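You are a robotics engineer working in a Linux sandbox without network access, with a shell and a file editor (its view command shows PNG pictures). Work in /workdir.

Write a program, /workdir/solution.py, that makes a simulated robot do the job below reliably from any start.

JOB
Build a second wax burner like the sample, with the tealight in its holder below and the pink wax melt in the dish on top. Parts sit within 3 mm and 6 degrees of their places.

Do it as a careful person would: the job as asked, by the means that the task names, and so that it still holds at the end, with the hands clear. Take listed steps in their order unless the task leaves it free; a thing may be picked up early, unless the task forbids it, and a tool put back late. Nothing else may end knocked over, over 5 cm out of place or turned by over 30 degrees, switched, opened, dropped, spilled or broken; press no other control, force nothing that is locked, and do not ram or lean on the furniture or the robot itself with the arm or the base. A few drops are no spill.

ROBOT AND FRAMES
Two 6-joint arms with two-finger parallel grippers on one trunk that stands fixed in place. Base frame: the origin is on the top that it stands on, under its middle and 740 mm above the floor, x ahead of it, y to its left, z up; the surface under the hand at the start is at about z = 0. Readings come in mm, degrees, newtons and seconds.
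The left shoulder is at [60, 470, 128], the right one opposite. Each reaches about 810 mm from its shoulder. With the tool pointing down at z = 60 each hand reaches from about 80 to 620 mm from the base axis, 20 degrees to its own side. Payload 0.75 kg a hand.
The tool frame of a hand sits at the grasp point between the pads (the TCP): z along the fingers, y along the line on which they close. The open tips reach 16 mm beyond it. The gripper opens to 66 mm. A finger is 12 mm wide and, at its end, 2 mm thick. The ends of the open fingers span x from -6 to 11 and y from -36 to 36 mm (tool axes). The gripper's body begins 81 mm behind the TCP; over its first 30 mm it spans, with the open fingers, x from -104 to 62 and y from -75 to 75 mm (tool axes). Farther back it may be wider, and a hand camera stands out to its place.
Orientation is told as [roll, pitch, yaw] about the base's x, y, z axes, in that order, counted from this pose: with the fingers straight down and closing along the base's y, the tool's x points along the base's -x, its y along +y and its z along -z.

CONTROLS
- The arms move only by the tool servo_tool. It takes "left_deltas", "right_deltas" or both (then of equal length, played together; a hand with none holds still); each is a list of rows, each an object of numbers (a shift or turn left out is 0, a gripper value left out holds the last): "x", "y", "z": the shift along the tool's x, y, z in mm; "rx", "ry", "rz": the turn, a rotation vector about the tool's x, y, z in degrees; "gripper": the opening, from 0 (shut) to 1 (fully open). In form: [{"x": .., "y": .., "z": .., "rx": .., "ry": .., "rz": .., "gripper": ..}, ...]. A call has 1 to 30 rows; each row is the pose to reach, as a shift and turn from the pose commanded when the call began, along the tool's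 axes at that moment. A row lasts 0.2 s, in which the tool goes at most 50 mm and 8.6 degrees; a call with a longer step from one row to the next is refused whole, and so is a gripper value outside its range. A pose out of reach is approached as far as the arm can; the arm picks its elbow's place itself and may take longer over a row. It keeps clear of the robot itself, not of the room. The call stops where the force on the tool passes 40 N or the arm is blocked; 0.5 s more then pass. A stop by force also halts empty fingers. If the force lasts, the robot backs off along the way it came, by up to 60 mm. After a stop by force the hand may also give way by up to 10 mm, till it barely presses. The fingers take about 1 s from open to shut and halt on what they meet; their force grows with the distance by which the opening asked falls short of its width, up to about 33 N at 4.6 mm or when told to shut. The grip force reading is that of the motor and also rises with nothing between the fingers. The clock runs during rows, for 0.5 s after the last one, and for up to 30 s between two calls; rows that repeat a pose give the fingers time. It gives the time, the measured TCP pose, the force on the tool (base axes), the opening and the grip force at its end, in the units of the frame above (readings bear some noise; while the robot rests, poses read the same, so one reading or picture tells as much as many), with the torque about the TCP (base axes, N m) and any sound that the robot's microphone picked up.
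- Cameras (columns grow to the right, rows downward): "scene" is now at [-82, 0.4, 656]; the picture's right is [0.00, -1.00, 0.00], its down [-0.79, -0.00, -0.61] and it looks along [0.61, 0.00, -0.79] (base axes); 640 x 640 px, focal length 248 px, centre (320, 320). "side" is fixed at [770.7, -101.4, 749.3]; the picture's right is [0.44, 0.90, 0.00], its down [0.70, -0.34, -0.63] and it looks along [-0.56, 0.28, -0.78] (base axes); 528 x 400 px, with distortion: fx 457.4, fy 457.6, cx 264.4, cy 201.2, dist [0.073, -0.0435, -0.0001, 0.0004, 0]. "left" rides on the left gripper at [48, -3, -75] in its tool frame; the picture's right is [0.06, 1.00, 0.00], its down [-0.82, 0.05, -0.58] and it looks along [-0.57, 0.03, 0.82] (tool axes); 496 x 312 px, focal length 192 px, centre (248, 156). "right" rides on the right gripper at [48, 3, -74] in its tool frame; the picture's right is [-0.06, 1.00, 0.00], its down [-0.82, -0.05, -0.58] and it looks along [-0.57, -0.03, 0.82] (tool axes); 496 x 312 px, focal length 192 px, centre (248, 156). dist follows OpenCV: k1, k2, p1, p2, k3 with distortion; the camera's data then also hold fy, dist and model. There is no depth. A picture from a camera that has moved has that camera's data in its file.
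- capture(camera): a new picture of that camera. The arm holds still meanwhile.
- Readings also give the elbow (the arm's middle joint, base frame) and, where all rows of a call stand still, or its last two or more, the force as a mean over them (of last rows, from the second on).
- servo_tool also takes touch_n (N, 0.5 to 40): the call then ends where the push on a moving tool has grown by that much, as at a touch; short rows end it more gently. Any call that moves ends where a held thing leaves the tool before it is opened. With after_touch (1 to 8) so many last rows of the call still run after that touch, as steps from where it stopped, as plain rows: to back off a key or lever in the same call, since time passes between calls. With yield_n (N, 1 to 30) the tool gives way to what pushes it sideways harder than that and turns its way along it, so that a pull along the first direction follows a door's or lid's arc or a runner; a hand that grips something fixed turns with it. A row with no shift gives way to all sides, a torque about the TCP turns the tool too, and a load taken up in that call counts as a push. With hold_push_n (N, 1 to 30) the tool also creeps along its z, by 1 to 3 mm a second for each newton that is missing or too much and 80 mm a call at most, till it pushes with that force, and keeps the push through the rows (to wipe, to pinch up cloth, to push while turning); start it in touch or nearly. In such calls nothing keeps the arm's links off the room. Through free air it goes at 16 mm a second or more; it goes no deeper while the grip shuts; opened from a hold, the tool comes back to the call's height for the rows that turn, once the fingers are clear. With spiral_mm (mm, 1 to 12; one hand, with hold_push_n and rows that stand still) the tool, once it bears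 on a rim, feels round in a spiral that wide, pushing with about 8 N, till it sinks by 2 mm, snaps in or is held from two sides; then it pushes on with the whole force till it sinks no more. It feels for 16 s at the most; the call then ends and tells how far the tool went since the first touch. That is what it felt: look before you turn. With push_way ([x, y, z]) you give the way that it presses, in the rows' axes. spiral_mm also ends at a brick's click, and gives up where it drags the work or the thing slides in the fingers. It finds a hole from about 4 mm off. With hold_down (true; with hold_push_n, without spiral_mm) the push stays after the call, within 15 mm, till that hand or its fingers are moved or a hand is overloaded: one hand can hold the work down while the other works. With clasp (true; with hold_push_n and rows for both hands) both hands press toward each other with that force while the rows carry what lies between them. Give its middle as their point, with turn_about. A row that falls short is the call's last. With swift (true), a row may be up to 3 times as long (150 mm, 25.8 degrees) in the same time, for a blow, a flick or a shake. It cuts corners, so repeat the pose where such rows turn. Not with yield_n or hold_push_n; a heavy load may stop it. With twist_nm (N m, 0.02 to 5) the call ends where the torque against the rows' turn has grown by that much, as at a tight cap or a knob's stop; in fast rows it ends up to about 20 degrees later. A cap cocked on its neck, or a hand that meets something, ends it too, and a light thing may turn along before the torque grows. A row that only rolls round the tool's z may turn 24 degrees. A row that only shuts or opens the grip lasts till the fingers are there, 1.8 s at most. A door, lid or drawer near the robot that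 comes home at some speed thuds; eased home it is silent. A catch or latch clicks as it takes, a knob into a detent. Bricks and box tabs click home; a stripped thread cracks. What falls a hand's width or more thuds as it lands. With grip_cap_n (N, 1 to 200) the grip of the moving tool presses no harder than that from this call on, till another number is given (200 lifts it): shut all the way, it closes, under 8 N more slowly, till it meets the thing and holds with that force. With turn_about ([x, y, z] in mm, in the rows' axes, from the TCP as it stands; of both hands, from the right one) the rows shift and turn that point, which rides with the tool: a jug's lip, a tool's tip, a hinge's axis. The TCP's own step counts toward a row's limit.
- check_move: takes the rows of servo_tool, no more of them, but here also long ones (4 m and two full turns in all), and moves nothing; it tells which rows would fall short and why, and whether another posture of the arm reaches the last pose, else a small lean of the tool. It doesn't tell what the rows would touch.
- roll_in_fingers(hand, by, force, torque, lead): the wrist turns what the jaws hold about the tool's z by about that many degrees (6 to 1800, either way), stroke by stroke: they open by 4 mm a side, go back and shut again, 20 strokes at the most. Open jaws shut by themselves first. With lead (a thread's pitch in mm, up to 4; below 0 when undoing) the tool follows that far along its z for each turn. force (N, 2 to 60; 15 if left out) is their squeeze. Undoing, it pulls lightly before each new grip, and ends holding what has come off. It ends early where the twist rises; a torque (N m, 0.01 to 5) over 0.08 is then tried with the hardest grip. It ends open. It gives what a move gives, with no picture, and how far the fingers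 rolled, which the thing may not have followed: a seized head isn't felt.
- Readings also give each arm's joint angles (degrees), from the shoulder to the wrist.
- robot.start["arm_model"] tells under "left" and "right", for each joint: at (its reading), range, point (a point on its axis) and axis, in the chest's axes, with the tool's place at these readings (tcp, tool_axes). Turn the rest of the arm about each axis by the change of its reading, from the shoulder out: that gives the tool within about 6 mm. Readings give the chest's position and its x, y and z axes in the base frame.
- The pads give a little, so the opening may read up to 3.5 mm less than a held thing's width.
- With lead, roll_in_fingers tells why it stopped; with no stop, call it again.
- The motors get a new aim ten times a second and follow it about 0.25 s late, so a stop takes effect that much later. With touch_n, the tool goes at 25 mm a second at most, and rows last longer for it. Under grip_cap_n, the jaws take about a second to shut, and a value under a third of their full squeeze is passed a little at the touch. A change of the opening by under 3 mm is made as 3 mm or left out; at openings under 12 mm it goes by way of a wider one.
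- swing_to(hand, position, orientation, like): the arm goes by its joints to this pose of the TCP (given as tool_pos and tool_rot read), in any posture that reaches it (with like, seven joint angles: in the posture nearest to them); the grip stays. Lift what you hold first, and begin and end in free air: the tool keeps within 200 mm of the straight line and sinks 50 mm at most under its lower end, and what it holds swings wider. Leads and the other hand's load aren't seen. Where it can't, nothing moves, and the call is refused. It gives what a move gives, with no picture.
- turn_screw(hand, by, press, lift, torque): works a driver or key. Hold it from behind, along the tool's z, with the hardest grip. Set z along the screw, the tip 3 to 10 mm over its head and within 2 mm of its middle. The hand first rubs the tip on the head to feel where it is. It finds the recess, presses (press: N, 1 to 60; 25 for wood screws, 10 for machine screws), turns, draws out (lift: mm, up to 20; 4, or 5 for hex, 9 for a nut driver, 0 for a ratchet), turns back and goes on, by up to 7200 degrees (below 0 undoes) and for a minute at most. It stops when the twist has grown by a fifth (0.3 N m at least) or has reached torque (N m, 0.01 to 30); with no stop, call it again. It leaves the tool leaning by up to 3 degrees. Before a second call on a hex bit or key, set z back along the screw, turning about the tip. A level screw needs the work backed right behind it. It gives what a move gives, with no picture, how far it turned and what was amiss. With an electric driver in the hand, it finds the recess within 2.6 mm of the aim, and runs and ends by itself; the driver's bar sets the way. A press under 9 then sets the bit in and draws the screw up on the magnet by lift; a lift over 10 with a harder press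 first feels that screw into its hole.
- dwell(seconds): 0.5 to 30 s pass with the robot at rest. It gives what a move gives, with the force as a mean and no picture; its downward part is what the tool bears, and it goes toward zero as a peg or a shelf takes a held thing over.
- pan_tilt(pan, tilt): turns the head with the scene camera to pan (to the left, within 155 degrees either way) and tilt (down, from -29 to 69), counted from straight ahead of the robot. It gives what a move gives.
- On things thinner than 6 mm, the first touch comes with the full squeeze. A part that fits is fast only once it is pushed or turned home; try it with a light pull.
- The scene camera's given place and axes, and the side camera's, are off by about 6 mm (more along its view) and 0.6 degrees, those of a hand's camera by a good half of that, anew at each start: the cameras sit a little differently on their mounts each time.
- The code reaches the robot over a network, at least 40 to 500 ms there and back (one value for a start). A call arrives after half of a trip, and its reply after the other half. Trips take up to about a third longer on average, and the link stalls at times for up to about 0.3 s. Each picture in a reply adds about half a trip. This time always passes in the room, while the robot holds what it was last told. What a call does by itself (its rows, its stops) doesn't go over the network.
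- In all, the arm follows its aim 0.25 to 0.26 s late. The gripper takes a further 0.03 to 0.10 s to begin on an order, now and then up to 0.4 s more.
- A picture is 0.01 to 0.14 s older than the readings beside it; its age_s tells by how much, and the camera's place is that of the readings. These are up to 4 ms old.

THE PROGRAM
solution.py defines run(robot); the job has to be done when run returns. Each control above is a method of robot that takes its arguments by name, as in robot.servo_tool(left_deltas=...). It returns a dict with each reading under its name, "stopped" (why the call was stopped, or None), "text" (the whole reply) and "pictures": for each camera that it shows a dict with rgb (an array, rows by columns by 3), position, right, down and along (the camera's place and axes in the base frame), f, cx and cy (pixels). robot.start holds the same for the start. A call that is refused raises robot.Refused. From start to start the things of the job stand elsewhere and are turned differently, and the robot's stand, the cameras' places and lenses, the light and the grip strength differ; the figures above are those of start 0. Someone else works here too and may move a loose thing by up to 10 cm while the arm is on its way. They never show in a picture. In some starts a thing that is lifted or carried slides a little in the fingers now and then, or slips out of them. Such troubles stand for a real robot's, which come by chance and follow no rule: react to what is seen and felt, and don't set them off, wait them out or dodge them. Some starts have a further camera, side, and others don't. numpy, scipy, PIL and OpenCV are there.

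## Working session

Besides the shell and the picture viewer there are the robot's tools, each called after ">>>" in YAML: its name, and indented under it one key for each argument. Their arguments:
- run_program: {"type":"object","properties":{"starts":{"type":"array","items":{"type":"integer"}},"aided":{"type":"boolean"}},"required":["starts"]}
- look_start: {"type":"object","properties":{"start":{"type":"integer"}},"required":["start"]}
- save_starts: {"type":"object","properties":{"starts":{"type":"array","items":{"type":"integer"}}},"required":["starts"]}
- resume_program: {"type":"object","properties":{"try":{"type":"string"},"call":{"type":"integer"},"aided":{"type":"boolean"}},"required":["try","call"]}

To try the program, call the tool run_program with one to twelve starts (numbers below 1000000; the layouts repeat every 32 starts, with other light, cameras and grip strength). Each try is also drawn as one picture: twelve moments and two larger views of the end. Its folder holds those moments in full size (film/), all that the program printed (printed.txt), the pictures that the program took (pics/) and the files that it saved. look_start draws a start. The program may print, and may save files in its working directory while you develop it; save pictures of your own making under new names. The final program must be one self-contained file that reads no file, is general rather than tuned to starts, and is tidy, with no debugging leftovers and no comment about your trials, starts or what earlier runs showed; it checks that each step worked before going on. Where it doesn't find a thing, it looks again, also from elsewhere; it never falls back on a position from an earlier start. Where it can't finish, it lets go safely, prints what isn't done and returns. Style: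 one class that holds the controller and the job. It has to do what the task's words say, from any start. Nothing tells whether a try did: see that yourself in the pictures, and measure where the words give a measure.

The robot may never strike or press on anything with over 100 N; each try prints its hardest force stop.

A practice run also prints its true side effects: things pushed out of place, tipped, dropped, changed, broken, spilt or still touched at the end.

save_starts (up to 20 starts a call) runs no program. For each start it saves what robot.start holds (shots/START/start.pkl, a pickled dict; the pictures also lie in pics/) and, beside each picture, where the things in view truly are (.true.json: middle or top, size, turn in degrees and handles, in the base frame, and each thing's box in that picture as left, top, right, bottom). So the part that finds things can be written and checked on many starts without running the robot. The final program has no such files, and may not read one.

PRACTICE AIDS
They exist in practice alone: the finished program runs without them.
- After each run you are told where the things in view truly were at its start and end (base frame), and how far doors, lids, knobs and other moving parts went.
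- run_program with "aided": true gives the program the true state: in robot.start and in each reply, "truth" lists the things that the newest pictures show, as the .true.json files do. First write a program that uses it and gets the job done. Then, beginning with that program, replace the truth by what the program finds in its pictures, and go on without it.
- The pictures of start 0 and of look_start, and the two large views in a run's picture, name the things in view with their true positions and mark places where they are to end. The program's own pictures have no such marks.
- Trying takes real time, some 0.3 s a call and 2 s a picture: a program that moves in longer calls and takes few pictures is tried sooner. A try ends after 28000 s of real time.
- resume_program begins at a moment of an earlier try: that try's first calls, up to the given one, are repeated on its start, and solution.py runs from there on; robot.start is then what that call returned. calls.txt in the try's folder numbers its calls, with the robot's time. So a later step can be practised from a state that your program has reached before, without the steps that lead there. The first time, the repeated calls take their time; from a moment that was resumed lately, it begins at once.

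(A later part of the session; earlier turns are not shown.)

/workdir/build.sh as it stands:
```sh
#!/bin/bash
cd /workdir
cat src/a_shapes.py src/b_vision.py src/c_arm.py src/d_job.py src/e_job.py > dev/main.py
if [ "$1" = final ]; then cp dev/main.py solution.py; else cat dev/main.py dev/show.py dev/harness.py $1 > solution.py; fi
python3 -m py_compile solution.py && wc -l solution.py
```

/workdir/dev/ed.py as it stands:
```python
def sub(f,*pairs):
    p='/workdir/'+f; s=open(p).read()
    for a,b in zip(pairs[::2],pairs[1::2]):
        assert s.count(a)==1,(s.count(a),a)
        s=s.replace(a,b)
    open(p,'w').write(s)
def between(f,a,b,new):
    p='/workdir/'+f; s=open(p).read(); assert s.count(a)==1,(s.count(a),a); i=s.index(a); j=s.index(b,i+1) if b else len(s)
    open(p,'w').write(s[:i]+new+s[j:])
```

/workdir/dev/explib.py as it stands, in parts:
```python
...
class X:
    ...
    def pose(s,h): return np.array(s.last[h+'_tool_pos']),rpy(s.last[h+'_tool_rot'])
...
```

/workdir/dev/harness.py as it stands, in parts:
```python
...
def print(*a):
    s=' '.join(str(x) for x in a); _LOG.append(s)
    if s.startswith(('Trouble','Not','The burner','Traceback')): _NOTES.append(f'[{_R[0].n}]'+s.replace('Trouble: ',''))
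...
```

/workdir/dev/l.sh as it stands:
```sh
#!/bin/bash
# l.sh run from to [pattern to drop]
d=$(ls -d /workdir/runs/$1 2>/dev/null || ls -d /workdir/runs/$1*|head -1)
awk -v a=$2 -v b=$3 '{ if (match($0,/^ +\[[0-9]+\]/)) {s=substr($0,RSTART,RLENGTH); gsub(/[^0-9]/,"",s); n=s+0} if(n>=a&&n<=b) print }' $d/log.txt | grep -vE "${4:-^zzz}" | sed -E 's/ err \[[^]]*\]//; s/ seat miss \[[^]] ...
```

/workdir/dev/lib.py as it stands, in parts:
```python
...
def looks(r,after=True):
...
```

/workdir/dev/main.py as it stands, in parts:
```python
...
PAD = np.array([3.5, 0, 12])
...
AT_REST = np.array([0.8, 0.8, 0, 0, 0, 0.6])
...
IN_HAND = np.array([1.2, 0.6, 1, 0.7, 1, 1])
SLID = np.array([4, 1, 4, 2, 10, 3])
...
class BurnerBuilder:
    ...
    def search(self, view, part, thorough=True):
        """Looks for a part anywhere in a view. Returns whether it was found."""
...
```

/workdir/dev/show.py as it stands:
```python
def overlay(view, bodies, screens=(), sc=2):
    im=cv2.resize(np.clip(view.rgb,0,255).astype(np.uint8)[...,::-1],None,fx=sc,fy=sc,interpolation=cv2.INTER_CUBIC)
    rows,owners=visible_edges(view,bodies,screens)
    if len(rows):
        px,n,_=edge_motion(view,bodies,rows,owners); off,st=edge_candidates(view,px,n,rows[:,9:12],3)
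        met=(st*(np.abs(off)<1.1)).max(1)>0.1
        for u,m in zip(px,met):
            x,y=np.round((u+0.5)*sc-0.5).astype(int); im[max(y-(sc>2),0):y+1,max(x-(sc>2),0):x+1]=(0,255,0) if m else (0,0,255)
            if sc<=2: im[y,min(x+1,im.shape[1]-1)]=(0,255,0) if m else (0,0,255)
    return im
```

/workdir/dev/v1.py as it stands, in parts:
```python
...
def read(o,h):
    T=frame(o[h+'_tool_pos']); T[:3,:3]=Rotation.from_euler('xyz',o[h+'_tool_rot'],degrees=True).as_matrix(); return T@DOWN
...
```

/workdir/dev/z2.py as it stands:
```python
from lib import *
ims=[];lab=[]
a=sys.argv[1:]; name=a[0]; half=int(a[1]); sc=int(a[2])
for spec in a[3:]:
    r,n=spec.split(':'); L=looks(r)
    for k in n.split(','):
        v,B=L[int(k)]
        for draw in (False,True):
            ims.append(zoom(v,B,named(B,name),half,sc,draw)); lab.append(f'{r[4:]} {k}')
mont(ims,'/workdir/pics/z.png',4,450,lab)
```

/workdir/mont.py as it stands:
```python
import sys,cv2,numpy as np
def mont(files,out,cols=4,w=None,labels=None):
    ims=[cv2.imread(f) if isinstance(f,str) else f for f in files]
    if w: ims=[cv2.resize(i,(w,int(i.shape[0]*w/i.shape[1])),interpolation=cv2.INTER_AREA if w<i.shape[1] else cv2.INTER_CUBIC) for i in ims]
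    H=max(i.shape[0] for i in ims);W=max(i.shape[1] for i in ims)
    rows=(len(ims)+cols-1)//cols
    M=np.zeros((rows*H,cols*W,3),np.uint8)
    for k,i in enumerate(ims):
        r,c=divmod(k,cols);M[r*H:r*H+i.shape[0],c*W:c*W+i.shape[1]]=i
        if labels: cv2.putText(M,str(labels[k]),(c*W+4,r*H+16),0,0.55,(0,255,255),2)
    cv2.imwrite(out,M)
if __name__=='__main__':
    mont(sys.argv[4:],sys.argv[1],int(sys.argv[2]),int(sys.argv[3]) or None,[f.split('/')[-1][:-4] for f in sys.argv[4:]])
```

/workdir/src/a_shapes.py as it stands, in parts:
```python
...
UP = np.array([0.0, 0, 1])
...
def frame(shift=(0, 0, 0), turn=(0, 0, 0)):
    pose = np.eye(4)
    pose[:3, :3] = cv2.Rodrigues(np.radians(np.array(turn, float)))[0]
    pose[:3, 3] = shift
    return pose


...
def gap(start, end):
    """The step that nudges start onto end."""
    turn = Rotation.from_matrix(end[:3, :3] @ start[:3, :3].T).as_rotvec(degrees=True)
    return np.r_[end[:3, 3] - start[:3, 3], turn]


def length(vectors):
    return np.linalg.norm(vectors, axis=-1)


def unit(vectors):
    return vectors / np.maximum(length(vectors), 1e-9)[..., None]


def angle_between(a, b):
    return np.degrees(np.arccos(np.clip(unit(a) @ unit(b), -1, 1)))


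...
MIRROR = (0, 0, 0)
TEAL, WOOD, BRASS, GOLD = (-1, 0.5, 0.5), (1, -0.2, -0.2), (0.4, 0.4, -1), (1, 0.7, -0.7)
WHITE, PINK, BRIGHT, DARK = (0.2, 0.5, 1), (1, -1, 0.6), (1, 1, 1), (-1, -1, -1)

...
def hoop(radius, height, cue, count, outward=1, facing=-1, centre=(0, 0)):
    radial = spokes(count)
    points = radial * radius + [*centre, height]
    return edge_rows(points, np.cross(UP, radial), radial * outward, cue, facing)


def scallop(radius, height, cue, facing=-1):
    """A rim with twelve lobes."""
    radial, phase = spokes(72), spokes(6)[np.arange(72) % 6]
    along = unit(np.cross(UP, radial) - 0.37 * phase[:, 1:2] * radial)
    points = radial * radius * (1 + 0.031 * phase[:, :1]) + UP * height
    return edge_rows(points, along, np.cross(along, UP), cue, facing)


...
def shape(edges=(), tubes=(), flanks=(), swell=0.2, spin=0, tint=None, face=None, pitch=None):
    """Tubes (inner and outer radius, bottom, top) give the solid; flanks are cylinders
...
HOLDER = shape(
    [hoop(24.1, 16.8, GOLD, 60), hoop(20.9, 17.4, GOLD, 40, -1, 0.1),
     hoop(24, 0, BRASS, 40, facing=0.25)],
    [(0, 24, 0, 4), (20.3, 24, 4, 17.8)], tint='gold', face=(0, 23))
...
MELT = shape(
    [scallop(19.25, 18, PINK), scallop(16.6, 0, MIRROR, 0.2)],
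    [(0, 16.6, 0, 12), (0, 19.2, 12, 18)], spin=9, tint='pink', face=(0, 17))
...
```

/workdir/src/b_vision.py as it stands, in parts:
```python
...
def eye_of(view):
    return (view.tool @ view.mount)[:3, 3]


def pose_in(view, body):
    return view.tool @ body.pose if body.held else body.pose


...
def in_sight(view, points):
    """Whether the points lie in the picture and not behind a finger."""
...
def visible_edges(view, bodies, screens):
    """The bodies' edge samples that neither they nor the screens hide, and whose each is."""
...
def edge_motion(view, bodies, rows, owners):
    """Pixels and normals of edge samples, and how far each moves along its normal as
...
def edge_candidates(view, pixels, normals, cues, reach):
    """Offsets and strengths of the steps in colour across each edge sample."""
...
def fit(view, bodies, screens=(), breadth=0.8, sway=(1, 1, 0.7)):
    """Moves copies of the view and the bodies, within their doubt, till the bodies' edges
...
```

```bash
cd /workdir/dev; python3 - <<'E'
from ed import *
sub('src/a_shapes.py',"[scallop(19.25, 18, PINK), scallop(16.6, 0, MIRROR, 0.2)]","[scallop(19.25, 18), scallop(16.75, 0, 0.2)]",
"def scallop(radius, height, cue, facing=-1):","def scallop(radius, height, facing=-1):","np.cross(along, UP), cue, facing)","np.cross(along, UP), MIRROR, facing)",
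"WHITE, PINK, BRIGHT, DARK = (0.2, 0.5, 1), (1, -1, 0.6), (1, 1, 1), (-1, -1, -1)","WHITE, BRIGHT, DARK = (0.2, 0.5, 1), (1, 1, 1), (-1, -1, -1)")
E
cd ..; ./build.sh; python3 dev/v2.py | cut -c1-130 & cd /workdir; dev/l.sh 016_start22 10 46 "base \[-9" | cut -c1-190; echo; dev/l.sh 016_start23 22 36 | cut -c1-190; wait
```

```text
1756 solution.py
 [11] look right calibrate tool [-237.3 139.5 193.5] w 66.0 corr [-12.4 -5. 4. 2.9 -0.6 -1.7] hits 1070/1136 base:0.91/182 leg 1:0.95/98 leg 2:0.97/98 leg 3:0.99/98 ring:0.99/179
 holder at [-275.1 -117.5 9.] ax(-0.0,-0.0) TRUE-est [-0.9 -1.2 -3.9] tilt 15 base [-0.7 0.1 -0.]
 mount right [51.3 4.9 -76.7]
 [12] travel n=13 miss [1. 1.1 0.2 0.5 -0.4 0.1] F [1.1 0.9 0.8] w 66.0
 [13] look right inspect tool [-291.3 -93.1 125.7] w 66.0 corr [-2.7 -1.8 -0.6 -0.1 0.3 0.2] hits 137/140 ring:1.00/37
 holder at [-275.1 -117.5 9.] ax(-0.0,-0.0) TRUE-est [-0.9 -1.2 -3.9] tilt 15 base [-0.7 0.1 -0.]
 search holder True [-276.1 -119. 5.9] ax(0.3,-14.2) 1.00/93 TRUE [-276. -118.7 14.] tilt 15
 plan holder right cost 50 q [45.5 36.7 78.5 -29.9 47.7 61.3] lean 42 spot None 1.8s
== holder pick 13 28.5
 [14] travel n=8 miss [-0.9 0.2 1.4 0.2 0.1 0.2] F [-0.1 -1.6 -0.1] w 66.0
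 [15] look right pick tool [-276. -100.6 70.] w 66.0 corr [0.8 -0.8 -1.1 0.3 0 -0.1] hits 98/195 holder:0.02/95
 holder at [-276.1 -119. 5.9] ax(0.3,-14.2) TRUE-est [-74.4 -14.2 -5.5] tilt 0 base [-0.7 0.1 -0.]
 search holder True [-351.1 -137. 0.] ax(-0.0,-0.0) 0.98/64 TRUE [-350.5 -135.3 9.] tilt 0
 [16] pick n=2 miss [0.8 -0.3 -1.4 -0.2 -0.1 -0.3] F [1.4 -0.5 0.] w 66.0
Trouble: the holder lies otherwise than was thought
 plan holder right cost 1 q [31.2 43.5 62.6 -3.1 73.2 2.1] lean 0 spot [-140. 260. 0.] 1.2s
== holder pick 16 35.7
 [17] travel n=10 miss [0.7 0.3 0.4 0.3 0 -0.2] F [-3. -1.8 0.1] w 66.0
 [18] look right pick tool [-349.1 -139. 66.6] w 66.0 corr [-0.4 0.6 -0.7 -0.2 0.5 -0.1] hits 154/160 holder:0.98/82
 holder at [-350.7 -136.1 -0.] ax(0.0,0.0) TRUE-est [0.2 0.8 0.1] tilt 0 base [-0.7 0.1 -0.]
 [19] settle n=3 miss [-0.3 -0.5 0.1 0.1 0.1 0.] F [-5.1 -2. -1.] w 66.0
 [20] look right pick tool [-349. -139.9 45.] w 66.0 corr [0.2 -0.3 0 -0.1 0.1 -0.1] hits 134/141 holder:0.98/83
 holder at [-350.4 -136.2 -0.] ax(0.0,0.0) TRUE-est [-0.1 0.8 0.1] tilt 0 base [-0.7 0.1 -0.]
 [21] settle n=3 miss [0.3 -0.7 -2.2 -0.2 -0.1 0.1] F [0.9 0.1 -0.4] w 66.0
 [22] settle n=2 miss [0.7 -1.2 -0.2 -0.1 -0.2 0.1] F [1.8 1.4 -0.1] w 66.0
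 [23] settle n=2 miss [-0.5 0.4 -1.5 0.1 0.2 0.1] F [3.3 1.4 0.] w 66.0
 [24] look right pick tool [-349. -139. 22.2] w 66.0 corr [0.1 -0.1 -0.2 0.1 0.1 0.] hits 107/116 holder:0.94/83
 holder at [-350.2 -136.2 -0.] ax(0.0,0.0) TRUE-est [-0.3 0.8 0.1] tilt 0 base [-0.7 0.1 -0.]
 [25] settle n=2 miss [0.2 1.6 -2.5 0.2 -0.2 0.] F [2.2 1.1 -0.6] w 66.0
 [26] settle n=2 miss [-1.2 2. -1.7 0.4 0.3 0.] F [0.5 0.1 -0.4] w 66.0
 [27] settle n=2 miss [0.5 0 -0.8 -0.2 -0.1 -0.] F [2.1 1.4 0.] w 66.0
 [28] grip 0 -> 46.1 force 28.1
 [29] pick n=6 miss [-0.7 0.5 -2.7 0.2 0.2 0.] F [0.3 0.4 -1.] w 46.1
 [30] look right check_load tool [-348.7 -138. 45.3] w 46.1 corr [0.3 0.2 -0.3 0 0.1 0.] hits 118/140 holder:0.78/83
 holder held [-3.4 -0.2 -23.4] ax(0.7,0.9) at [-350.7 -135. 21.9] ax(1.4,-0.4) TRUE-est [-0.1 0.7 0.2] tilt 0 base [-0.7 0.1 -0.]
== holder put 30 57.2
 [31] travel n=27 miss [-1.7 -1.5 0.9 -1. 0.3 0.2] F [-1.6 -1.6 -1.] w 46.1
 [32] look right check_load tool [-137.3 259.2 43.8] w 46.1 corr [1.5 1.8 1.5 -0.1 -0.7 0.2] hits 97/131 holder:0.59/83
 holder held [-3.4 -0.1 -23.4] ax(0.5,-0.6) at [-140.1 259.8 20.3] ax(-0.9,-0.4) TRUE-est [1.1 -2.5 -0.2] tilt 1 base [-0.7 0.1 -0.]
 [33] settle n=8 miss [0.7 -2.5 -1.4 -0.1 -0.1 -0.] F [0.1 -1.3 -0.6] w 46.1
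 [34] settle n=2 miss [-1. 0 -3.1 -0.1 0.4 -0.] F [-0.1 -0.2 -2.1] w 46.1
 [35] settle n=2 miss [1.7 0.1 -0.6 -0.1 -0.4 0.] F [1. 7.2 0.] w 46.1
 [36] look right check_load tool [-128.9 257.8 32.6] w 46.1 corr [-0.1 -0.2 -0.1 0 0.1 -0.] hits 57/90 holder:0.64/89
 holder held [1.6 0.5 -27.2] ax(-23.7,-0.8) at [-137.7 260.2 6.9] ax(-0.6,0.0) TRUE-est [1.7 -1.8 5.2] tilt 23 base [-0.7 0.1 -0.]
 [37] put n=5 miss [1.2 -0.2 4.1 0 -0.2 0.] F [0. 0.6 7.] w 45.8
 [38] look right check_load tool [-129.7 257.4 27.6] w 45.8 corr [0 0 0 0 0. -0.] hits 58/87 holder:0.67/87
 holder held [1.9 0.4 -26.8] ax(-23.6,-0.9) at [-138.3 259.7 2.3] ax(-0.1,-0.2) TRUE-est [2.3 -2.3 4.8] tilt 21 base [-0.7 0.1 -0.]
 [39] grip 56 -> 55.7 force 0.0
 [40] release n=4 miss [2.2 0.5 6.3 0 -0.4 0.1] F [0.2 -3.4 -1.4] w 55.7
Trouble: the right arm does not reach
 plan holder left cost 0 q [79.5 29.5 87.4 0 63.1 3.9] lean 0 spot None 0.0s
== calibrate left 40
 [42] park n=34 miss [0.4 2.9 0.6 -0.8 -1.8 0.2] F [1.8 -0.7 1.5] w 55.7
 [43] travel n=17 miss [-3.1 3.8 -1.7 -0.2 -0.2 0.3] F [-1.6 1.9 -1.8] w 66.0
 [44] grip 40 -> 40.1 force 0.0
 [46] grip 66 -> 66.0 force 0.0

 [22] look right check_load tool [-342.8 -84.7 45.1] w 46.7 corr [0.1 -0.1 -0.4 0 0 -0.] hits 194/223 holder:0.65/84
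 holder held [-3. 0 -24.4] ax(0.5,0.4) at [-345.9 -83.6 20.7] ax(1.1,-0.3) TRUE-est [0.8 -0.6 0.4] tilt 1 base [0. 1. -0.]
== holder put 22 40.4
 [23] travel n=23 miss [-0.4 0.9 -0.9 -0.9 0.2 -0.1] F [-0.9 -2. -0.2] w 46.7
 [24] look right check_load tool [-177.5 241.6 42.] w 46.7 corr [0. 0.9 0.4 -0.1 -0.3 -0.1] hits 68/106 holder:0.54/83
 holder held [-2.4 -0.1 -24.7] ax(-0.2,0.2) at [-179.7 241.2 17.3] ax(-0.7,0.8) TRUE-est [0.6 -0.3 0.8] tilt 1 base [0. 1. -0.]
 [25] settle n=6 miss [1.2 -1.2 0 0.1 0.1 0.5] F [-1. -4.7 -0.1] w 46.7
 [26] settle n=2 miss [-1.7 -0.2 -4.1 0.1 0.4 -0.1] F [0.5 0.9 -1.4] w 46.7
 [27] settle n=2 miss [1.3 -0.7 1.1 0 -0.4 -0.1] F [0.3 5.8 0.] w 46.7
 [28] look right check_load tool [-169.8 239.2 35.4] w 46.7 corr [0.1 0.2 -0.1 0 0 0.] hits 63/91 holder:0.65/81
 holder held [0.6 0 -27.9] ax(-19.2,0.8) at [-177.8 239.8 8.7] ax(-1.3,-0.3) TRUE-est [0.9 -0.5 4.4] tilt 18 base [0. 1. -0.]
 [29] put n=5 miss [0.8 -1.9 4. -0.5 -0.4 -0.3] F [-1. -7.4 2.] w 46.7
 [30] look right check_load tool [-170.5 237.7 28.5] w 46.7 corr [0. 0.1 -0.1 0 0 -0.] hits 64/87 holder:0.72/79
 holder held [0.6 0 -27.9] ax(-19.2,0.7) at [-179. 238. 1.9] ax(-0.4,0.4) TRUE-est [1.1 -0.9 5.2] tilt 19 base [0. 1. -0.]
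 [31] grip 56 -> 55.7 force 0.0
 [32] release n=4 miss [-0.2 -0.2 -0.6 0 0.1 -0.] F [-0.7 -1.5 -2.] w 55.7
Trouble: the right arm does not reach
 plan holder left cost 1 q [78.2 27.3 91.3 0 61.4 -1.2] lean 0 spot None 0.1s
== calibrate left 32
 [34] park n=34 miss [0.5 3.7 0.3 -0.8 -1.7 -0.3] F [-0.3 1.4 0.5] w 55.7
 [35] travel n=15 miss [0.6 0.1 -1.7 0 -0.9 0.5] F [-0.4 0.8 0.7] w 65.9
 [36] grip 40 -> 40.0 force 0.2
0 [-4.  -1.6  0.4] [1313, 647] ['holder 0', 'tealight 2', 'dish 2', 'melt 1'] 0.8
1 [ 2.7 -1.9 -0.5] [1325, 543] ['holder 1', 'tealight 2', 'dish 1', 'melt 2'] 0.8
2 [ 5.9 -0.8 -0.2] [1346, 1346, 1344, 555, 550, 543] ['holder 1', 'tealight 6', 'dish 3', 'melt 3'] 1.2
3 [ 0.4 -0.5  0. ] [1332, 524] ['holder 1', 'tealight 3', 'dish 1', 'melt 7'] 0.8
4 [7.5 6.2 0.1] [1359, 696] ['holder 1', 'tealight 7', 'dish 4', 'melt 1'] 0.8
5 [-5.9 -2.8  0.3] [1305, 661] ['holder 1', 'tealight 5', 'dish 813', 'melt NONE'] 0.8
6 [-5.3  6.5  0.4] [1317, 604] ['holder 2', 'tealight 2', 'dish 1', 'melt 1'] 0.8
7 [4.4 0.5 0.1] [1363, 591] ['holder NONE', 'tealight 1', 'dish 1', 'melt 1'] 0.9
8 [1.7 3.8 0.2] [1330, 676] ['holder 1', 'tealight 2', 'dish 34', 'melt 1'] 0.8
9 [ 1.6 -1.1 -0.5] [1336, 553] ['holder 10', 'tealight 2', 'dish 2', 'melt 7'] 0.8
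10 [10.3 -9.9 -0.3] [1282, 656] ['holder 1', 'tealight 5', 'dish 1', 'melt 12'] 0.8
11 [10.6  2.6 -0.4] [1322, 604] ['holder 2', 'tealight 3', 'dish 2', 'melt 4'] 0.8
12 [-0.7  3.7 -0.2] [1317, 655] ['holder 1', 'tealight 5', 'dish 1', 'melt 1'] 0.8
13 [-4.2 -1.   0.3] [1318, 742] ['holder 1', 'tealight 1', 'dish 0', 'melt 0'] 0.8
14 [-5.   3.8 -0.2] [1295, 552] ['holder NONE', 'tealight 2', 'dish 13', 'melt 3'] 0.8
15 [-1.9  2.9  1. ] [1324, 706] ['holder 1', 'tealight 175', 'dish 1', 'melt 1'] 0.8
16 [ 0.2 -4.4  0.7] [1319, 573] ['holder 3', 'tealight 1', 'dish 2', 'melt 1'] 0.8
17 [2.5 1.9 0.4] [1316, 639] ['holder 1', 'tealight 0', 'dish 5', 'melt 1'] 0.8
18 [-8.   2.3  0.1] [1359, 523] ['holder 1', 'tealight 0', 'dish 6', 'melt 1'] 0.8
19 [-0.1  3.7  0.2] [1301, 567] ['holder 2', 'tealight 2', 'dish 1', 'melt 2'] 0.9
20 [-1.5 -5.1  0. ] [1333, 674] ['holder 12', 'tealight 11', 'dish 3', 'melt 1'] 0.8
21 [4.6 6.4 1. ] [1332, 605] ['holder 1', 'tealight 8', 'dish 367', 'melt 1'] 0.8
22 [  8.3 -10.7  -0.5] [1359, 723] ['holder 10', 'tealight 1', 'dish 1', 'melt 2'] 0.9
23 [ 1.9 -4.1  0.6] [1341, 557] ['holder 1', 'tealight 2', 'dish 431', 'melt 1'] 0.8
24 [-1.   1.7 -0. ] [1306, 784] ['holder 1', 'tealight 1', 'dish 5', 'melt 1'] 0.9
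25 [-1.4 -3.2 -0.2] [1298, 601] ['holder 3', 'tealight 8', 'dish 1', 'melt 2'] 0.8
26 [ 5.8  2.6 -0.9] [1321, 692] ['holder 2', 'tealight 2', 'dish 2', 'melt 2'] 0.8
27 [5.9 8.7 0.7] [1361, 603] ['holder 1', 'tealight 1', 'dish 1', 'melt 2'] 0.8
28 [3.1 4.8 0.7] [1307, 716] ['holder 6', 'tealight 1', 'dish 1', 'melt 0'] 0.8
29 [ 3.5 -7.1 -0.3] [1333, 574] ['holder 1', 'tealight 6', 'dish 0', 'melt 4'] 0.8
30 [12.2  6.3 -0.3] [1390, 625] ['holder 1', 'tealight 0', 'dish 1', 'melt 1'] 0.8
31 [11.6 -0.3 -0.7] [1315, 1314, 1313, 638, 623, 581] ['holder 4', 'tealight 2', 'dish 2', 'melt 3'] 1.2
```

```bash
cd /workdir/dev; cat > hs.py <<'E'
import re,sys,glob,collections,numpy as np
M=collections.defaultdict(list); T=collections.defaultdict(list)
for d in sorted(glob.glob(f'/workdir/runs/{sys.argv[1]}*')):
    L=open(d+'/log.txt').read().split('\n')
    for a,b in zip(L,L[1:]):
        m=re.match(r'\s+(\w+)( \d)? held',b)
        if m and 'look' in a:
            k=re.search(m[1]+(m[2] or '')+r':([\d.]+)/(\d+)',a)
            if k: M[m[1]].append(float(k[1]))
            t=re.search(r' at .*?ax\(([-\d.]+),([-\d.]+)\).*TRUE-est \[(.*?)\] tilt (\d+)',b)
            if t and abs(np.hypot(float(t[1]),float(t[2]))-int(t[4]))>5: T[m[1]].append(d.split('_')[-1]+':'+re.search(r'\[(\d+)\]',a)[1])
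for k,v in M.items(): print(k,len(v),np.quantile(v,[0,.05,.25,.5,.75]).round(2),T[k])
E
python3 hs.py 016; python3 z2.py holder 60 4 016_start22:30,32 016_start23:22,24 016_start15:24 2>&1 | tail -1; grep -m3 "holder held" -B1 ../runs/016_start15/log.txt | cut -c1-40
```

```text
holder 60 [0.43 0.64 0.75 0.89 0.93] ['start22:36', 'start22:38', 'start22:60', 'start22:64', 'start22:68', 'start22:71', 'start22:73', 'start23:28', 'start23:30']
tealight 77 [0.69 0.82 0.9  0.94 0.99] ['start18:68', 'start18:71', 'start18:73', 'start18:78']
leg 159 [0.75 0.79 0.88 0.93 0.96] []
ring 50 [0.89 0.91 0.94 0.95 0.96] []
dish 72 [0.74 0.78 0.83 0.9  0.93] []
melt 91 [0.58 0.64 0.75 0.8  0.84] ['start15:286', 'start15:290', 'start15:292', 'start21:246', 'start21:248', 'start22:286', 'start22:290', 'start22:292', 'start24:277', 'start24:280', 'start24:282', 'start24:285']
KeyError: 24
  [33] look left check_load tool [-221.8
        holder held [ -7.9  -0.  -23.7] 
--
  [35] look left check_load tool [ 4.1 4
        holder held [ -8.5  -0.  -22.8] 
--
  [39] look left check_load tool [ 1.3 4
        holder held [ -8.4  -0.1 -23.2] 
```

```bash
cd /workdir/dev; python3 z2.py holder 62 4 016_start22:30,32,60 016_start23:24 016_start15:33,35; cd ..; dev/l.sh 016_start18 56 84 "settle|travel" | cut -c1-190
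```

```text
 [56] pick n=7 miss [-0.2 -0.1 -4.1 0.1 -0.3 0.] F [0.5 -0.6 -2.1] w 36.8
 [57] look left check_load tool [-254.1 171.7 57.5] w 36.8 corr [-0.3 0.2 0.6 0 0.1 -0.2] hits 121/158 tealight:0.91/69 melt:0.59/75
 tealight held [-6.9 -0.1 -25.5] ax(12.8,0.8) at [-252.5 172.1 31.1] ax(-0.9,-0.8) TRUE-est [0.3 -1.5 -0.6] tilt 0 base [0.1 -1.1 0.]
== tealight put 57 99.2
 [59] look left check_load tool [-2.6 38.4 83.6] w 36.8 corr [0.5 -0.9 -0.7 0 -0.1 0.3] hits 360/371 base:0.94/87 holder:1.00/36 tealight:0.92/71 ring:1.00/17
 tealight held [-7.3 -0.1 -25.2] ax(13.0,0.3) at [-1.7 39.3 57.4] ax(0.2,0.0) TRUE-est [-0.3 -0.1 -0.9] tilt 1 base [-0.1 -1. 0.]
 [61] look left check_load tool [-1.5 36.3 70.6] w 36.8 corr [0.3 0.3 0.1 0 -0.1 -0.] hits 334/347 base:0.91/89 holder:1.00/35 tealight:0.94/71
 tealight held [-7.3 -0.1 -25.3] ax(13.0,0.3) at [-0.4 37.2 44.4] ax(-0.1,0.1) TRUE-est [-0.7 -0.1 -0.9] tilt 1 base [-0.2 -1. 0.]
 [62] put n=5 miss [-1.2 -1.1 3. -0.1 0.1 -0.] F [-2.6 1.7 6.2] w 36.8
 [63] look left check_load tool [-2.8 36. 62.4] w 36.8 corr [0.2 0.4 -0.3 0 0.1 0.] hits 315/338 base:0.93/99 holder:0.70/33 tealight:0.91/69
 tealight held [-7.7 0 -23.6] ax(10.5,-0.1) at [-1.2 37.4 37.7] ax(1.8,2.2) TRUE-est [-1.2 -1.7 -1.2] tilt 7 base [-0.1 -0.7 1.]
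 [64] put n=3 miss [-1.1 -0.8 -0.5 0.1 0 -0.] F [-0.3 -0.3 -2.] w 36.8
 [66] look left check_load tool [-3.6 34.8 66.9] w 36.8 corr [0. -0.2 0.1 0.1 -0.1 0.] hits 359/365 base:0.95/99 holder:1.00/33 tealight:0.99/75
 tealight held [-6.5 -0.2 -22.5] ax(5.8,0.2) at [-0.9 37.8 43.8] ax(0.5,0.2) TRUE-est [-1.3 -1.6 -3.3] tilt 0 base [-0.1 -0.8 0.]
 [67] put n=4 miss [-0.5 -0.7 2.6 -0.4 0.3 -0.1] F [-2.5 2.7 8.2] w 36.8
 [68] look left check_load tool [-4.2 34. 61.7] w 36.8 corr [0.2 -0.1 0.2 0 0 0.] hits 317/342 base:0.95/99 holder:0.65/31 tealight:0.88/73
 tealight held [-7.1 -0.2 -22.1] ax(3.6,0.0) at [-1. 37.3 38.9] ax(1.7,2.0) TRUE-est [-1.5 -1.6 -3.4] tilt 10 base [-1.2 -0.5 0.]
 [69] put n=3 miss [0.4 0.3 -1.4 0.1 -0.1 0.] F [-1.3 0.1 -3.2] w 36.8
 [71] look left check_load tool [-6. 32.5 65.] w 36.8 corr [0 0.1 -0.3 0 0 -0.] hits 338/360 base:0.92/97 holder:1.00/34 tealight:0.82/73
 tealight held [-6.4 0.3 -23.] ax(3.4,0.2) at [-2.2 35.7 41.6] ax(0.2,-0.2) TRUE-est [-0.9 0.5 -2.1] tilt 8 base [-0.9 0.5 0.]
 [72] put n=4 miss [-0.6 -2.3 4.4 -0.6 0.4 0.1] F [-2.2 3.1 9.9] w 36.8
 [73] look left check_load tool [-6.8 30.8 62.9] w 36.8 corr [-0.2 0.3 -0.1 0 0.1 -0.] hits 324/348 base:0.96/96 holder:1.00/37 tealight:0.73/75
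 tealight held [-6.4 0.1 -22.2] ax(5.3,-0.0) at [-3.2 34. 40.4] ax(-1.1,-0.5) TRUE-est [-0.7 0.4 -2.9] tilt 12 base [-0.8 0.5 0.]
 [74] put n=3 miss [-0.4 -0.8 -0.7 -0.2 0.1 -0.1] F [0.4 0.6 -2.2] w 36.8
 [78] look left check_load tool [-2.9 35.8 67.5] w 36.8 corr [0. -0.2 0.3 0 0 0.] hits 338/366 base:0.95/102 holder:1.00/29 tealight:0.69/75
 tealight held [-6.9 0.2 -21.4] ax(5.0,0.1) at [0.8 39.2 45.6] ax(0.2,0.0) TRUE-est [-1.8 -0.1 -3.1] tilt 14 base [-0.7 0.6 0.]
 [82] look left check_load tool [-6. 34. 66.8] w 36.8 corr [-0.1 -0.2 -0.1 0 0 0.] hits 351/363 base:0.94/108 holder:1.00/28 tealight:0.90/60 ring:1.00/16
 tealight held [-4.7 0.6 -23.2] ax(-5.9,-1.7) at [-0.8 38.7 44.2] ax(-0.5,0.7) TRUE-est [-1.1 0.3 -1.7] tilt 3 base [-0.8 0.7 0.]
```

View /workdir/pics/z.png

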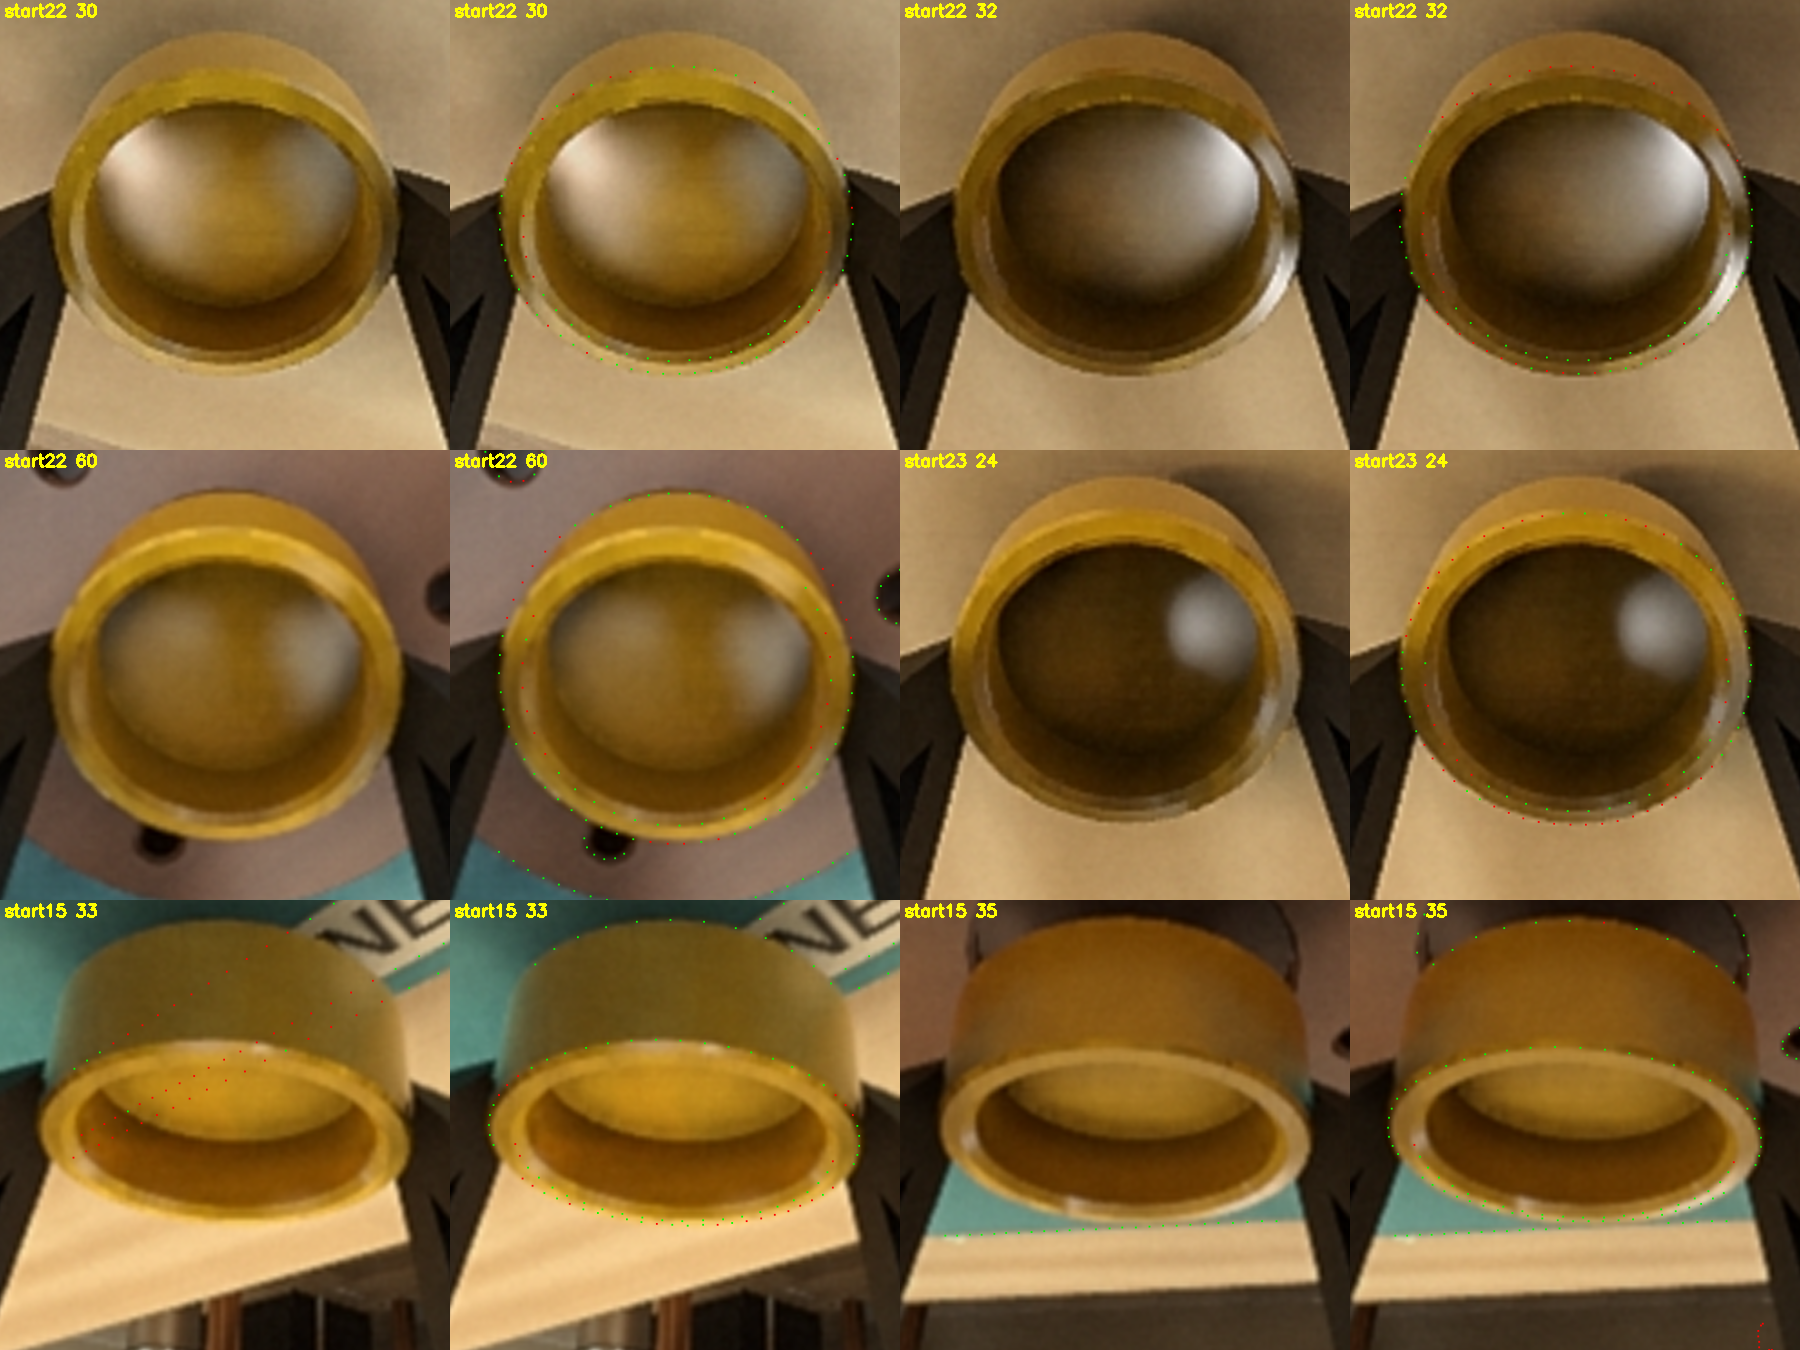

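```bash
cd /workdir/dev; cat > ds.py <<'E'
import re,sys,glob,collections,numpy as np
C=collections.defaultdict(list)
for d in sorted(glob.glob(f'/workdir/runs/{sys.argv[1]}*')):
    for blk in open(d+'/log.txt').read().split('\n== ')[1:]:
        h=blk.split('\n')[0]
        if ' put ' in h:
            n=len(re.findall(r'line<put',blk)); C[h.split()[0]].append(((n+1)//2,d.split('start')[-1]+':'+h.split()[-2]))
for k,v in C.items(): print(k,len(v),[x for x in v if x[0]>1])
E
python3 ds.py 016
cat > bench.py <<'E'
from lib import *
import os
def collect(name,runs):
    D=[]
    for r in runs:
        L=looks(r); g=None
        for n,(v,B) in L.items():
            m=[b for b in B if b.name.split()[0]==name and (b.held or name!='leg')]
            if not m: g=None; continue
            m=m[0]
            if not m.held: g=None
            elif g is None: g=m.pose; k=0
            d=length(pose_in(v,m)[:3,3]-eye_of(v))
            if m.held:
                k+=1
                if k>3 : continue
                m.pose=g
            elif d>260 or not in_sight(v,pose_in(v,m)[None,:3,3]+UP*10)[0] or len(D)%3: continue
            v.rgb=v.rgb.astype(np.uint8); D.append((r,n,v,m,[b for b in B if b is not m]))
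    return D
def load(name):
    f=f'/tmp/bench_{name}.pkl'
    if not os.path.exists(f):
        pickle.dump(collect(name,[os.path.basename(d) for d in sorted(glob.glob('/workdir/runs/016*'))]),open(f,'wb'))
    D=pickle.load(open(f,'rb'))
    for d in D: d[2].rgb=d[2].rgb.astype(np.float32); d[2].doubt=np.zeros((6,6))
    return D
def score(D,form,label='',verbose=False):
    H=[];F=[];bad=[]
    for r,n,v,m,O in D:
        b=copy(m); b.shape=form
        if m.held:
            b.spread=IN_HAND; f=fit(v,[b],O)[1][0]; d=gap(b.pose,f.pose); false=0
            for turn in (18,-18):
                g=copy(b); g.spread=SLID; g.pose=frame(PAD,(0,turn,0))@frame(-PAD)@f.pose; o=fit(v,[g],O)[1][0]
                if angle_between(o.pose[:3,2],f.pose[:3,2])>6: false=max(false,o.match)
            g=copy(b); g.spread=SLID; g.pose=f.pose; o=fit(v,[g],O)[1][0]; e=gap(f.pose,o.pose)
            H.append([f.match,f.seen,d[0],d[2],d[4],f.match-false,abs(e[4]),e[4],e[2]])
            if f.match-false<.15 or f.match<.75: bad.append(f'{r[9:]}:{n} {f.match:.2f}/{false:.2f}')
        elif m.match==0 or 1:
            b.spread=AT_REST; f=fit(v,[b],O)[1][0]
            if f.seen>20: F.append([f.match,f.swell])
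    H=np.array(H);F=np.array(F+[[1,0]])
    print(label,'held',len(H),'match',np.quantile(H[:,0],[0,.1,.5]),'seen',H[:,1].mean().round(),'dx dz tilt',H[:,2:5].mean(0),H[:,2:5].std(0),'margin',np.quantile(H[:,5],[0,.1,.5]),'free tilt',H[:,6:].mean(0),'| rest',len(F),np.quantile(F[:,0],[.1,.5]),F[:,1].mean().round(2),bad if verbose else len(bad),flush=True)
E
cat > b1.py <<'E'
from bench import *
D=load('holder'); T=[(0, 24, 0, 4), (20.3, 24, 4, 17.8)]
score(D,HOLDER,'old')
for lab,e in dict(
 a=[hoop(24.1,16.8,MIRROR,60),hoop(20.9,17.4,MIRROR,40,-1,0.1),hoop(24,0,MIRROR,40,facing=0.08)],
 b=[hoop(24.1,16.8,MIRROR,60),hoop(20.4,17.4,MIRROR,50,-1),hoop(24,0.3,MIRROR,60,facing=0.08)],
 c=[hoop(24.1,17,MIRROR,60),hoop(20.5,17.6,MIRROR,50,-1),hoop(24,0.6,MIRROR,60,facing=0.08)],
 d=[hoop(24.1,16.8,MIRROR,60),hoop(20.3,17.2,MIRROR,50,-1),hoop(24,0.6,MIRROR,60,facing=0.08)],
 ).items(): score(D,shape(e,T),lab)
E
time python3 b1.py
```

```text
holder 14 []
tealight 13 [(4, '17:47'), (4, '18:57'), (2, '25:55')]
leg 37 [(2, '15:147')]
ring 12 []
dish 17 []
melt 21 []
old held 42 match [0.45 0.64 0.88] seen 85.0 dx dz tilt [-0.02  0.01 -0.17] [0.27 0.34 0.75] margin [-0.14 -0.05  0.83] free tilt [ 3.48 -3.39  0.63] | rest 2 [0.99 0.99] 0.05 14
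a held 42 match [0.91 0.94 0.97] seen 92.0 dx dz tilt [ 0.22 -0.26  0.45] [0.26 0.36 0.86] margin [0.03 0.08 0.93] free tilt [ 2.52  2.33 -0.11] | rest 2 [0.92 0.96] -0.09 11
b held 42 match [0.86 0.91 0.95] seen 124.0 dx dz tilt [ 0.66 -1.06  0.66] [0.27 0.36 0.82] margin [0.01 0.05 0.93] free tilt [ 1.74 -0.99  1.83] | rest 2 [0.92 0.95] -0.12 8
c held 42 match [0.88 0.92 0.95] seen 124.0 dx dz tilt [ 0.65 -0.79  0.74] [0.3  0.37 0.81] margin [-0.    0.05  0.93] free tilt [ 1.35 -0.49  1.44] | rest 2 [0.93 0.96] -0.11 8
d held 42 match [0.84 0.9  0.94] seen 124.0 dx dz tilt [ 0.48 -0.48  0.54] [0.66 1.44 0.94] margin [-0.09  0.04  0.93] free tilt [ 0.95 -0.26  1.33] | rest 2 [0.84 0.91] -0.1 7
real	0m16.225s
user	0m16.136s
sys	0m0.240s
```

```bash
cd /workdir/dev; rm /tmp/bench_*.pkl; python3 - <<'E'
from ed import *
sub('dev/bench.py',"elif d>260 or not in_sight(v,pose_in(v,m)[None,:3,3]+UP*10)[0] or len(D)%3: continue","elif d>220 or v.who not in ('pick','judge','inspect') or not in_sight(v,pose_in(v,m)[None,:3,3]+UP*10)[0] or (m.built and v.who!='judge'): continue")
E
cat >> bench.py <<'E'
def residuals(D,edges,tubes,flanks=(),**k):
    """median edge offset in mm (outward +) by family and facing bin"""
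    E=[e.copy() for e in edges]
    for i,e in enumerate(E): e[:,12]+=i*1e-5
    form=shape(E,tubes,flanks,**k); R={}
    for r,n,v,m,O in D:
        b=copy(m); b.shape=form; b.spread=IN_HAND if m.held else AT_REST+[0,0,.3,0,0,0]; b.swell=0; form.swell=0.01
        f=fit(v,[b],O)[1][0]
        if f.match<.7: continue
        rows,own=visible_edges(v,[f],O); px,nm,mo=edge_motion(v,[f],rows,own); off,st=edge_candidates(v,px,nm,rows[:,9:12],3)
        st=st*np.exp(-off**2/4); j=st.argmax(1); o=off[np.arange(len(j)),j]/np.maximum(mo[:,12],.1); ok=st.max(1)>.08
        fam=np.round((rows[:,12]-np.round(rows[:,12],3))/1e-5).astype(int); fa=(rows[:,6:9]*unit(eye_of(v)-rows[:,:3])).sum(1)
        for a,c,x,q in zip(fam,np.digitize(fa,[-.6,-.35,-.1,.1,.35,.6]),o,ok): R.setdefault((a,c),[]).append(x if q else np.nan)
    for a in range(len(E)):
        print('  fam',a,' '.join(f'{np.nanmedian(R[a,c]):5.2f}({np.mean(~np.isnan(R[a,c])):.2f})' if len(R.get((a,c),[]))>25 else '     -     ' for c in range(7)))
E
cat > b1.py <<'E'
from bench import *
D=load('holder'); T=[(0, 24, 0, 4), (20.3, 24, 4, 17.8)]
score(D,HOLDER,'old')
for lab,e in dict(
 c=[hoop(24.1,17,MIRROR,60),hoop(20.5,17.6,MIRROR,50,-1),hoop(24,0.6,MIRROR,60,facing=0.08)],
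 d=[hoop(24,17.2,MIRROR,60),hoop(20.7,17.2,MIRROR,50,-1),hoop(24,0.6,MIRROR,60,facing=0.08)],
 ).items(): score(D,shape(e,T),lab,True); residuals(D,e,T)
E
time python3 b1.py
```

```text
old held 42 match [0.45 0.64 0.88] seen 85.0 dx dz tilt [-0.02  0.01 -0.17] [0.27 0.34 0.75] margin [-0.14 -0.05  0.83] free tilt [ 3.48 -3.39  0.63] | rest 73 [0.84 0.98] -0.03 14
c held 42 match [0.88 0.92 0.95] seen 124.0 dx dz tilt [ 0.65 -0.79  0.74] [0.3  0.37 0.81] margin [-0.    0.05  0.93] free tilt [ 1.35 -0.49  1.44] | rest 73 [0.92 0.98] -0.14 ['16:23 0.96/0.94', '16:25 0.99/0.94', '16:29 0.96/0.88', '20:33 0.97/0.90', '24:29 0.92/0.77', '25:27 0.97/0.94', '25:29 0.94/0.94', '25:33 0.95/0.91']
  fam 0 -0.12(1.00) -0.21(1.00) -0.23(1.00) -0.09(1.00) -0.04(0.99) -0.03(0.99) -0.09(0.97)
  fam 1 -0.28(0.95) -0.19(0.99) -0.03(1.00) -0.31(0.98) -0.42(0.96) -0.35(0.98) -0.34(1.00)
  fam 2      -           -           -       0.02(0.96) -0.02(0.99) -0.12(1.00) -0.18(1.00)
d held 42 match [0.85 0.93 0.95] seen 124.0 dx dz tilt [ 0.63 -0.82  0.99] [0.36 0.51 0.86] margin [0.   0.06 0.94] free tilt [0.56 0.36 0.81] | rest 73 [0.88 0.97] -0.06 ['16:23 0.97/0.92', '16:25 0.97/0.97', '20:33 0.98/0.92', '23:51 0.94/0.80', '25:27 0.97/0.94', '25:33 0.95/0.92']
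  fam 0 -0.28(1.00) -0.25(1.00) -0.20(1.00)  0.00(1.00)  0.09(1.00)  0.23(1.00)  0.14(1.00)
  fam 1  0.01(0.94)  0.09(1.00)  0.06(1.00) -0.18(0.98) -0.35(0.96) -0.38(0.99) -0.52(1.00)
  fam 2      -           -           -       0.03(0.96)  0.01(1.00) -0.02(1.00)  0.02(1.00)
real	0m20.536s
user	0m20.134s
sys	0m0.308s
```

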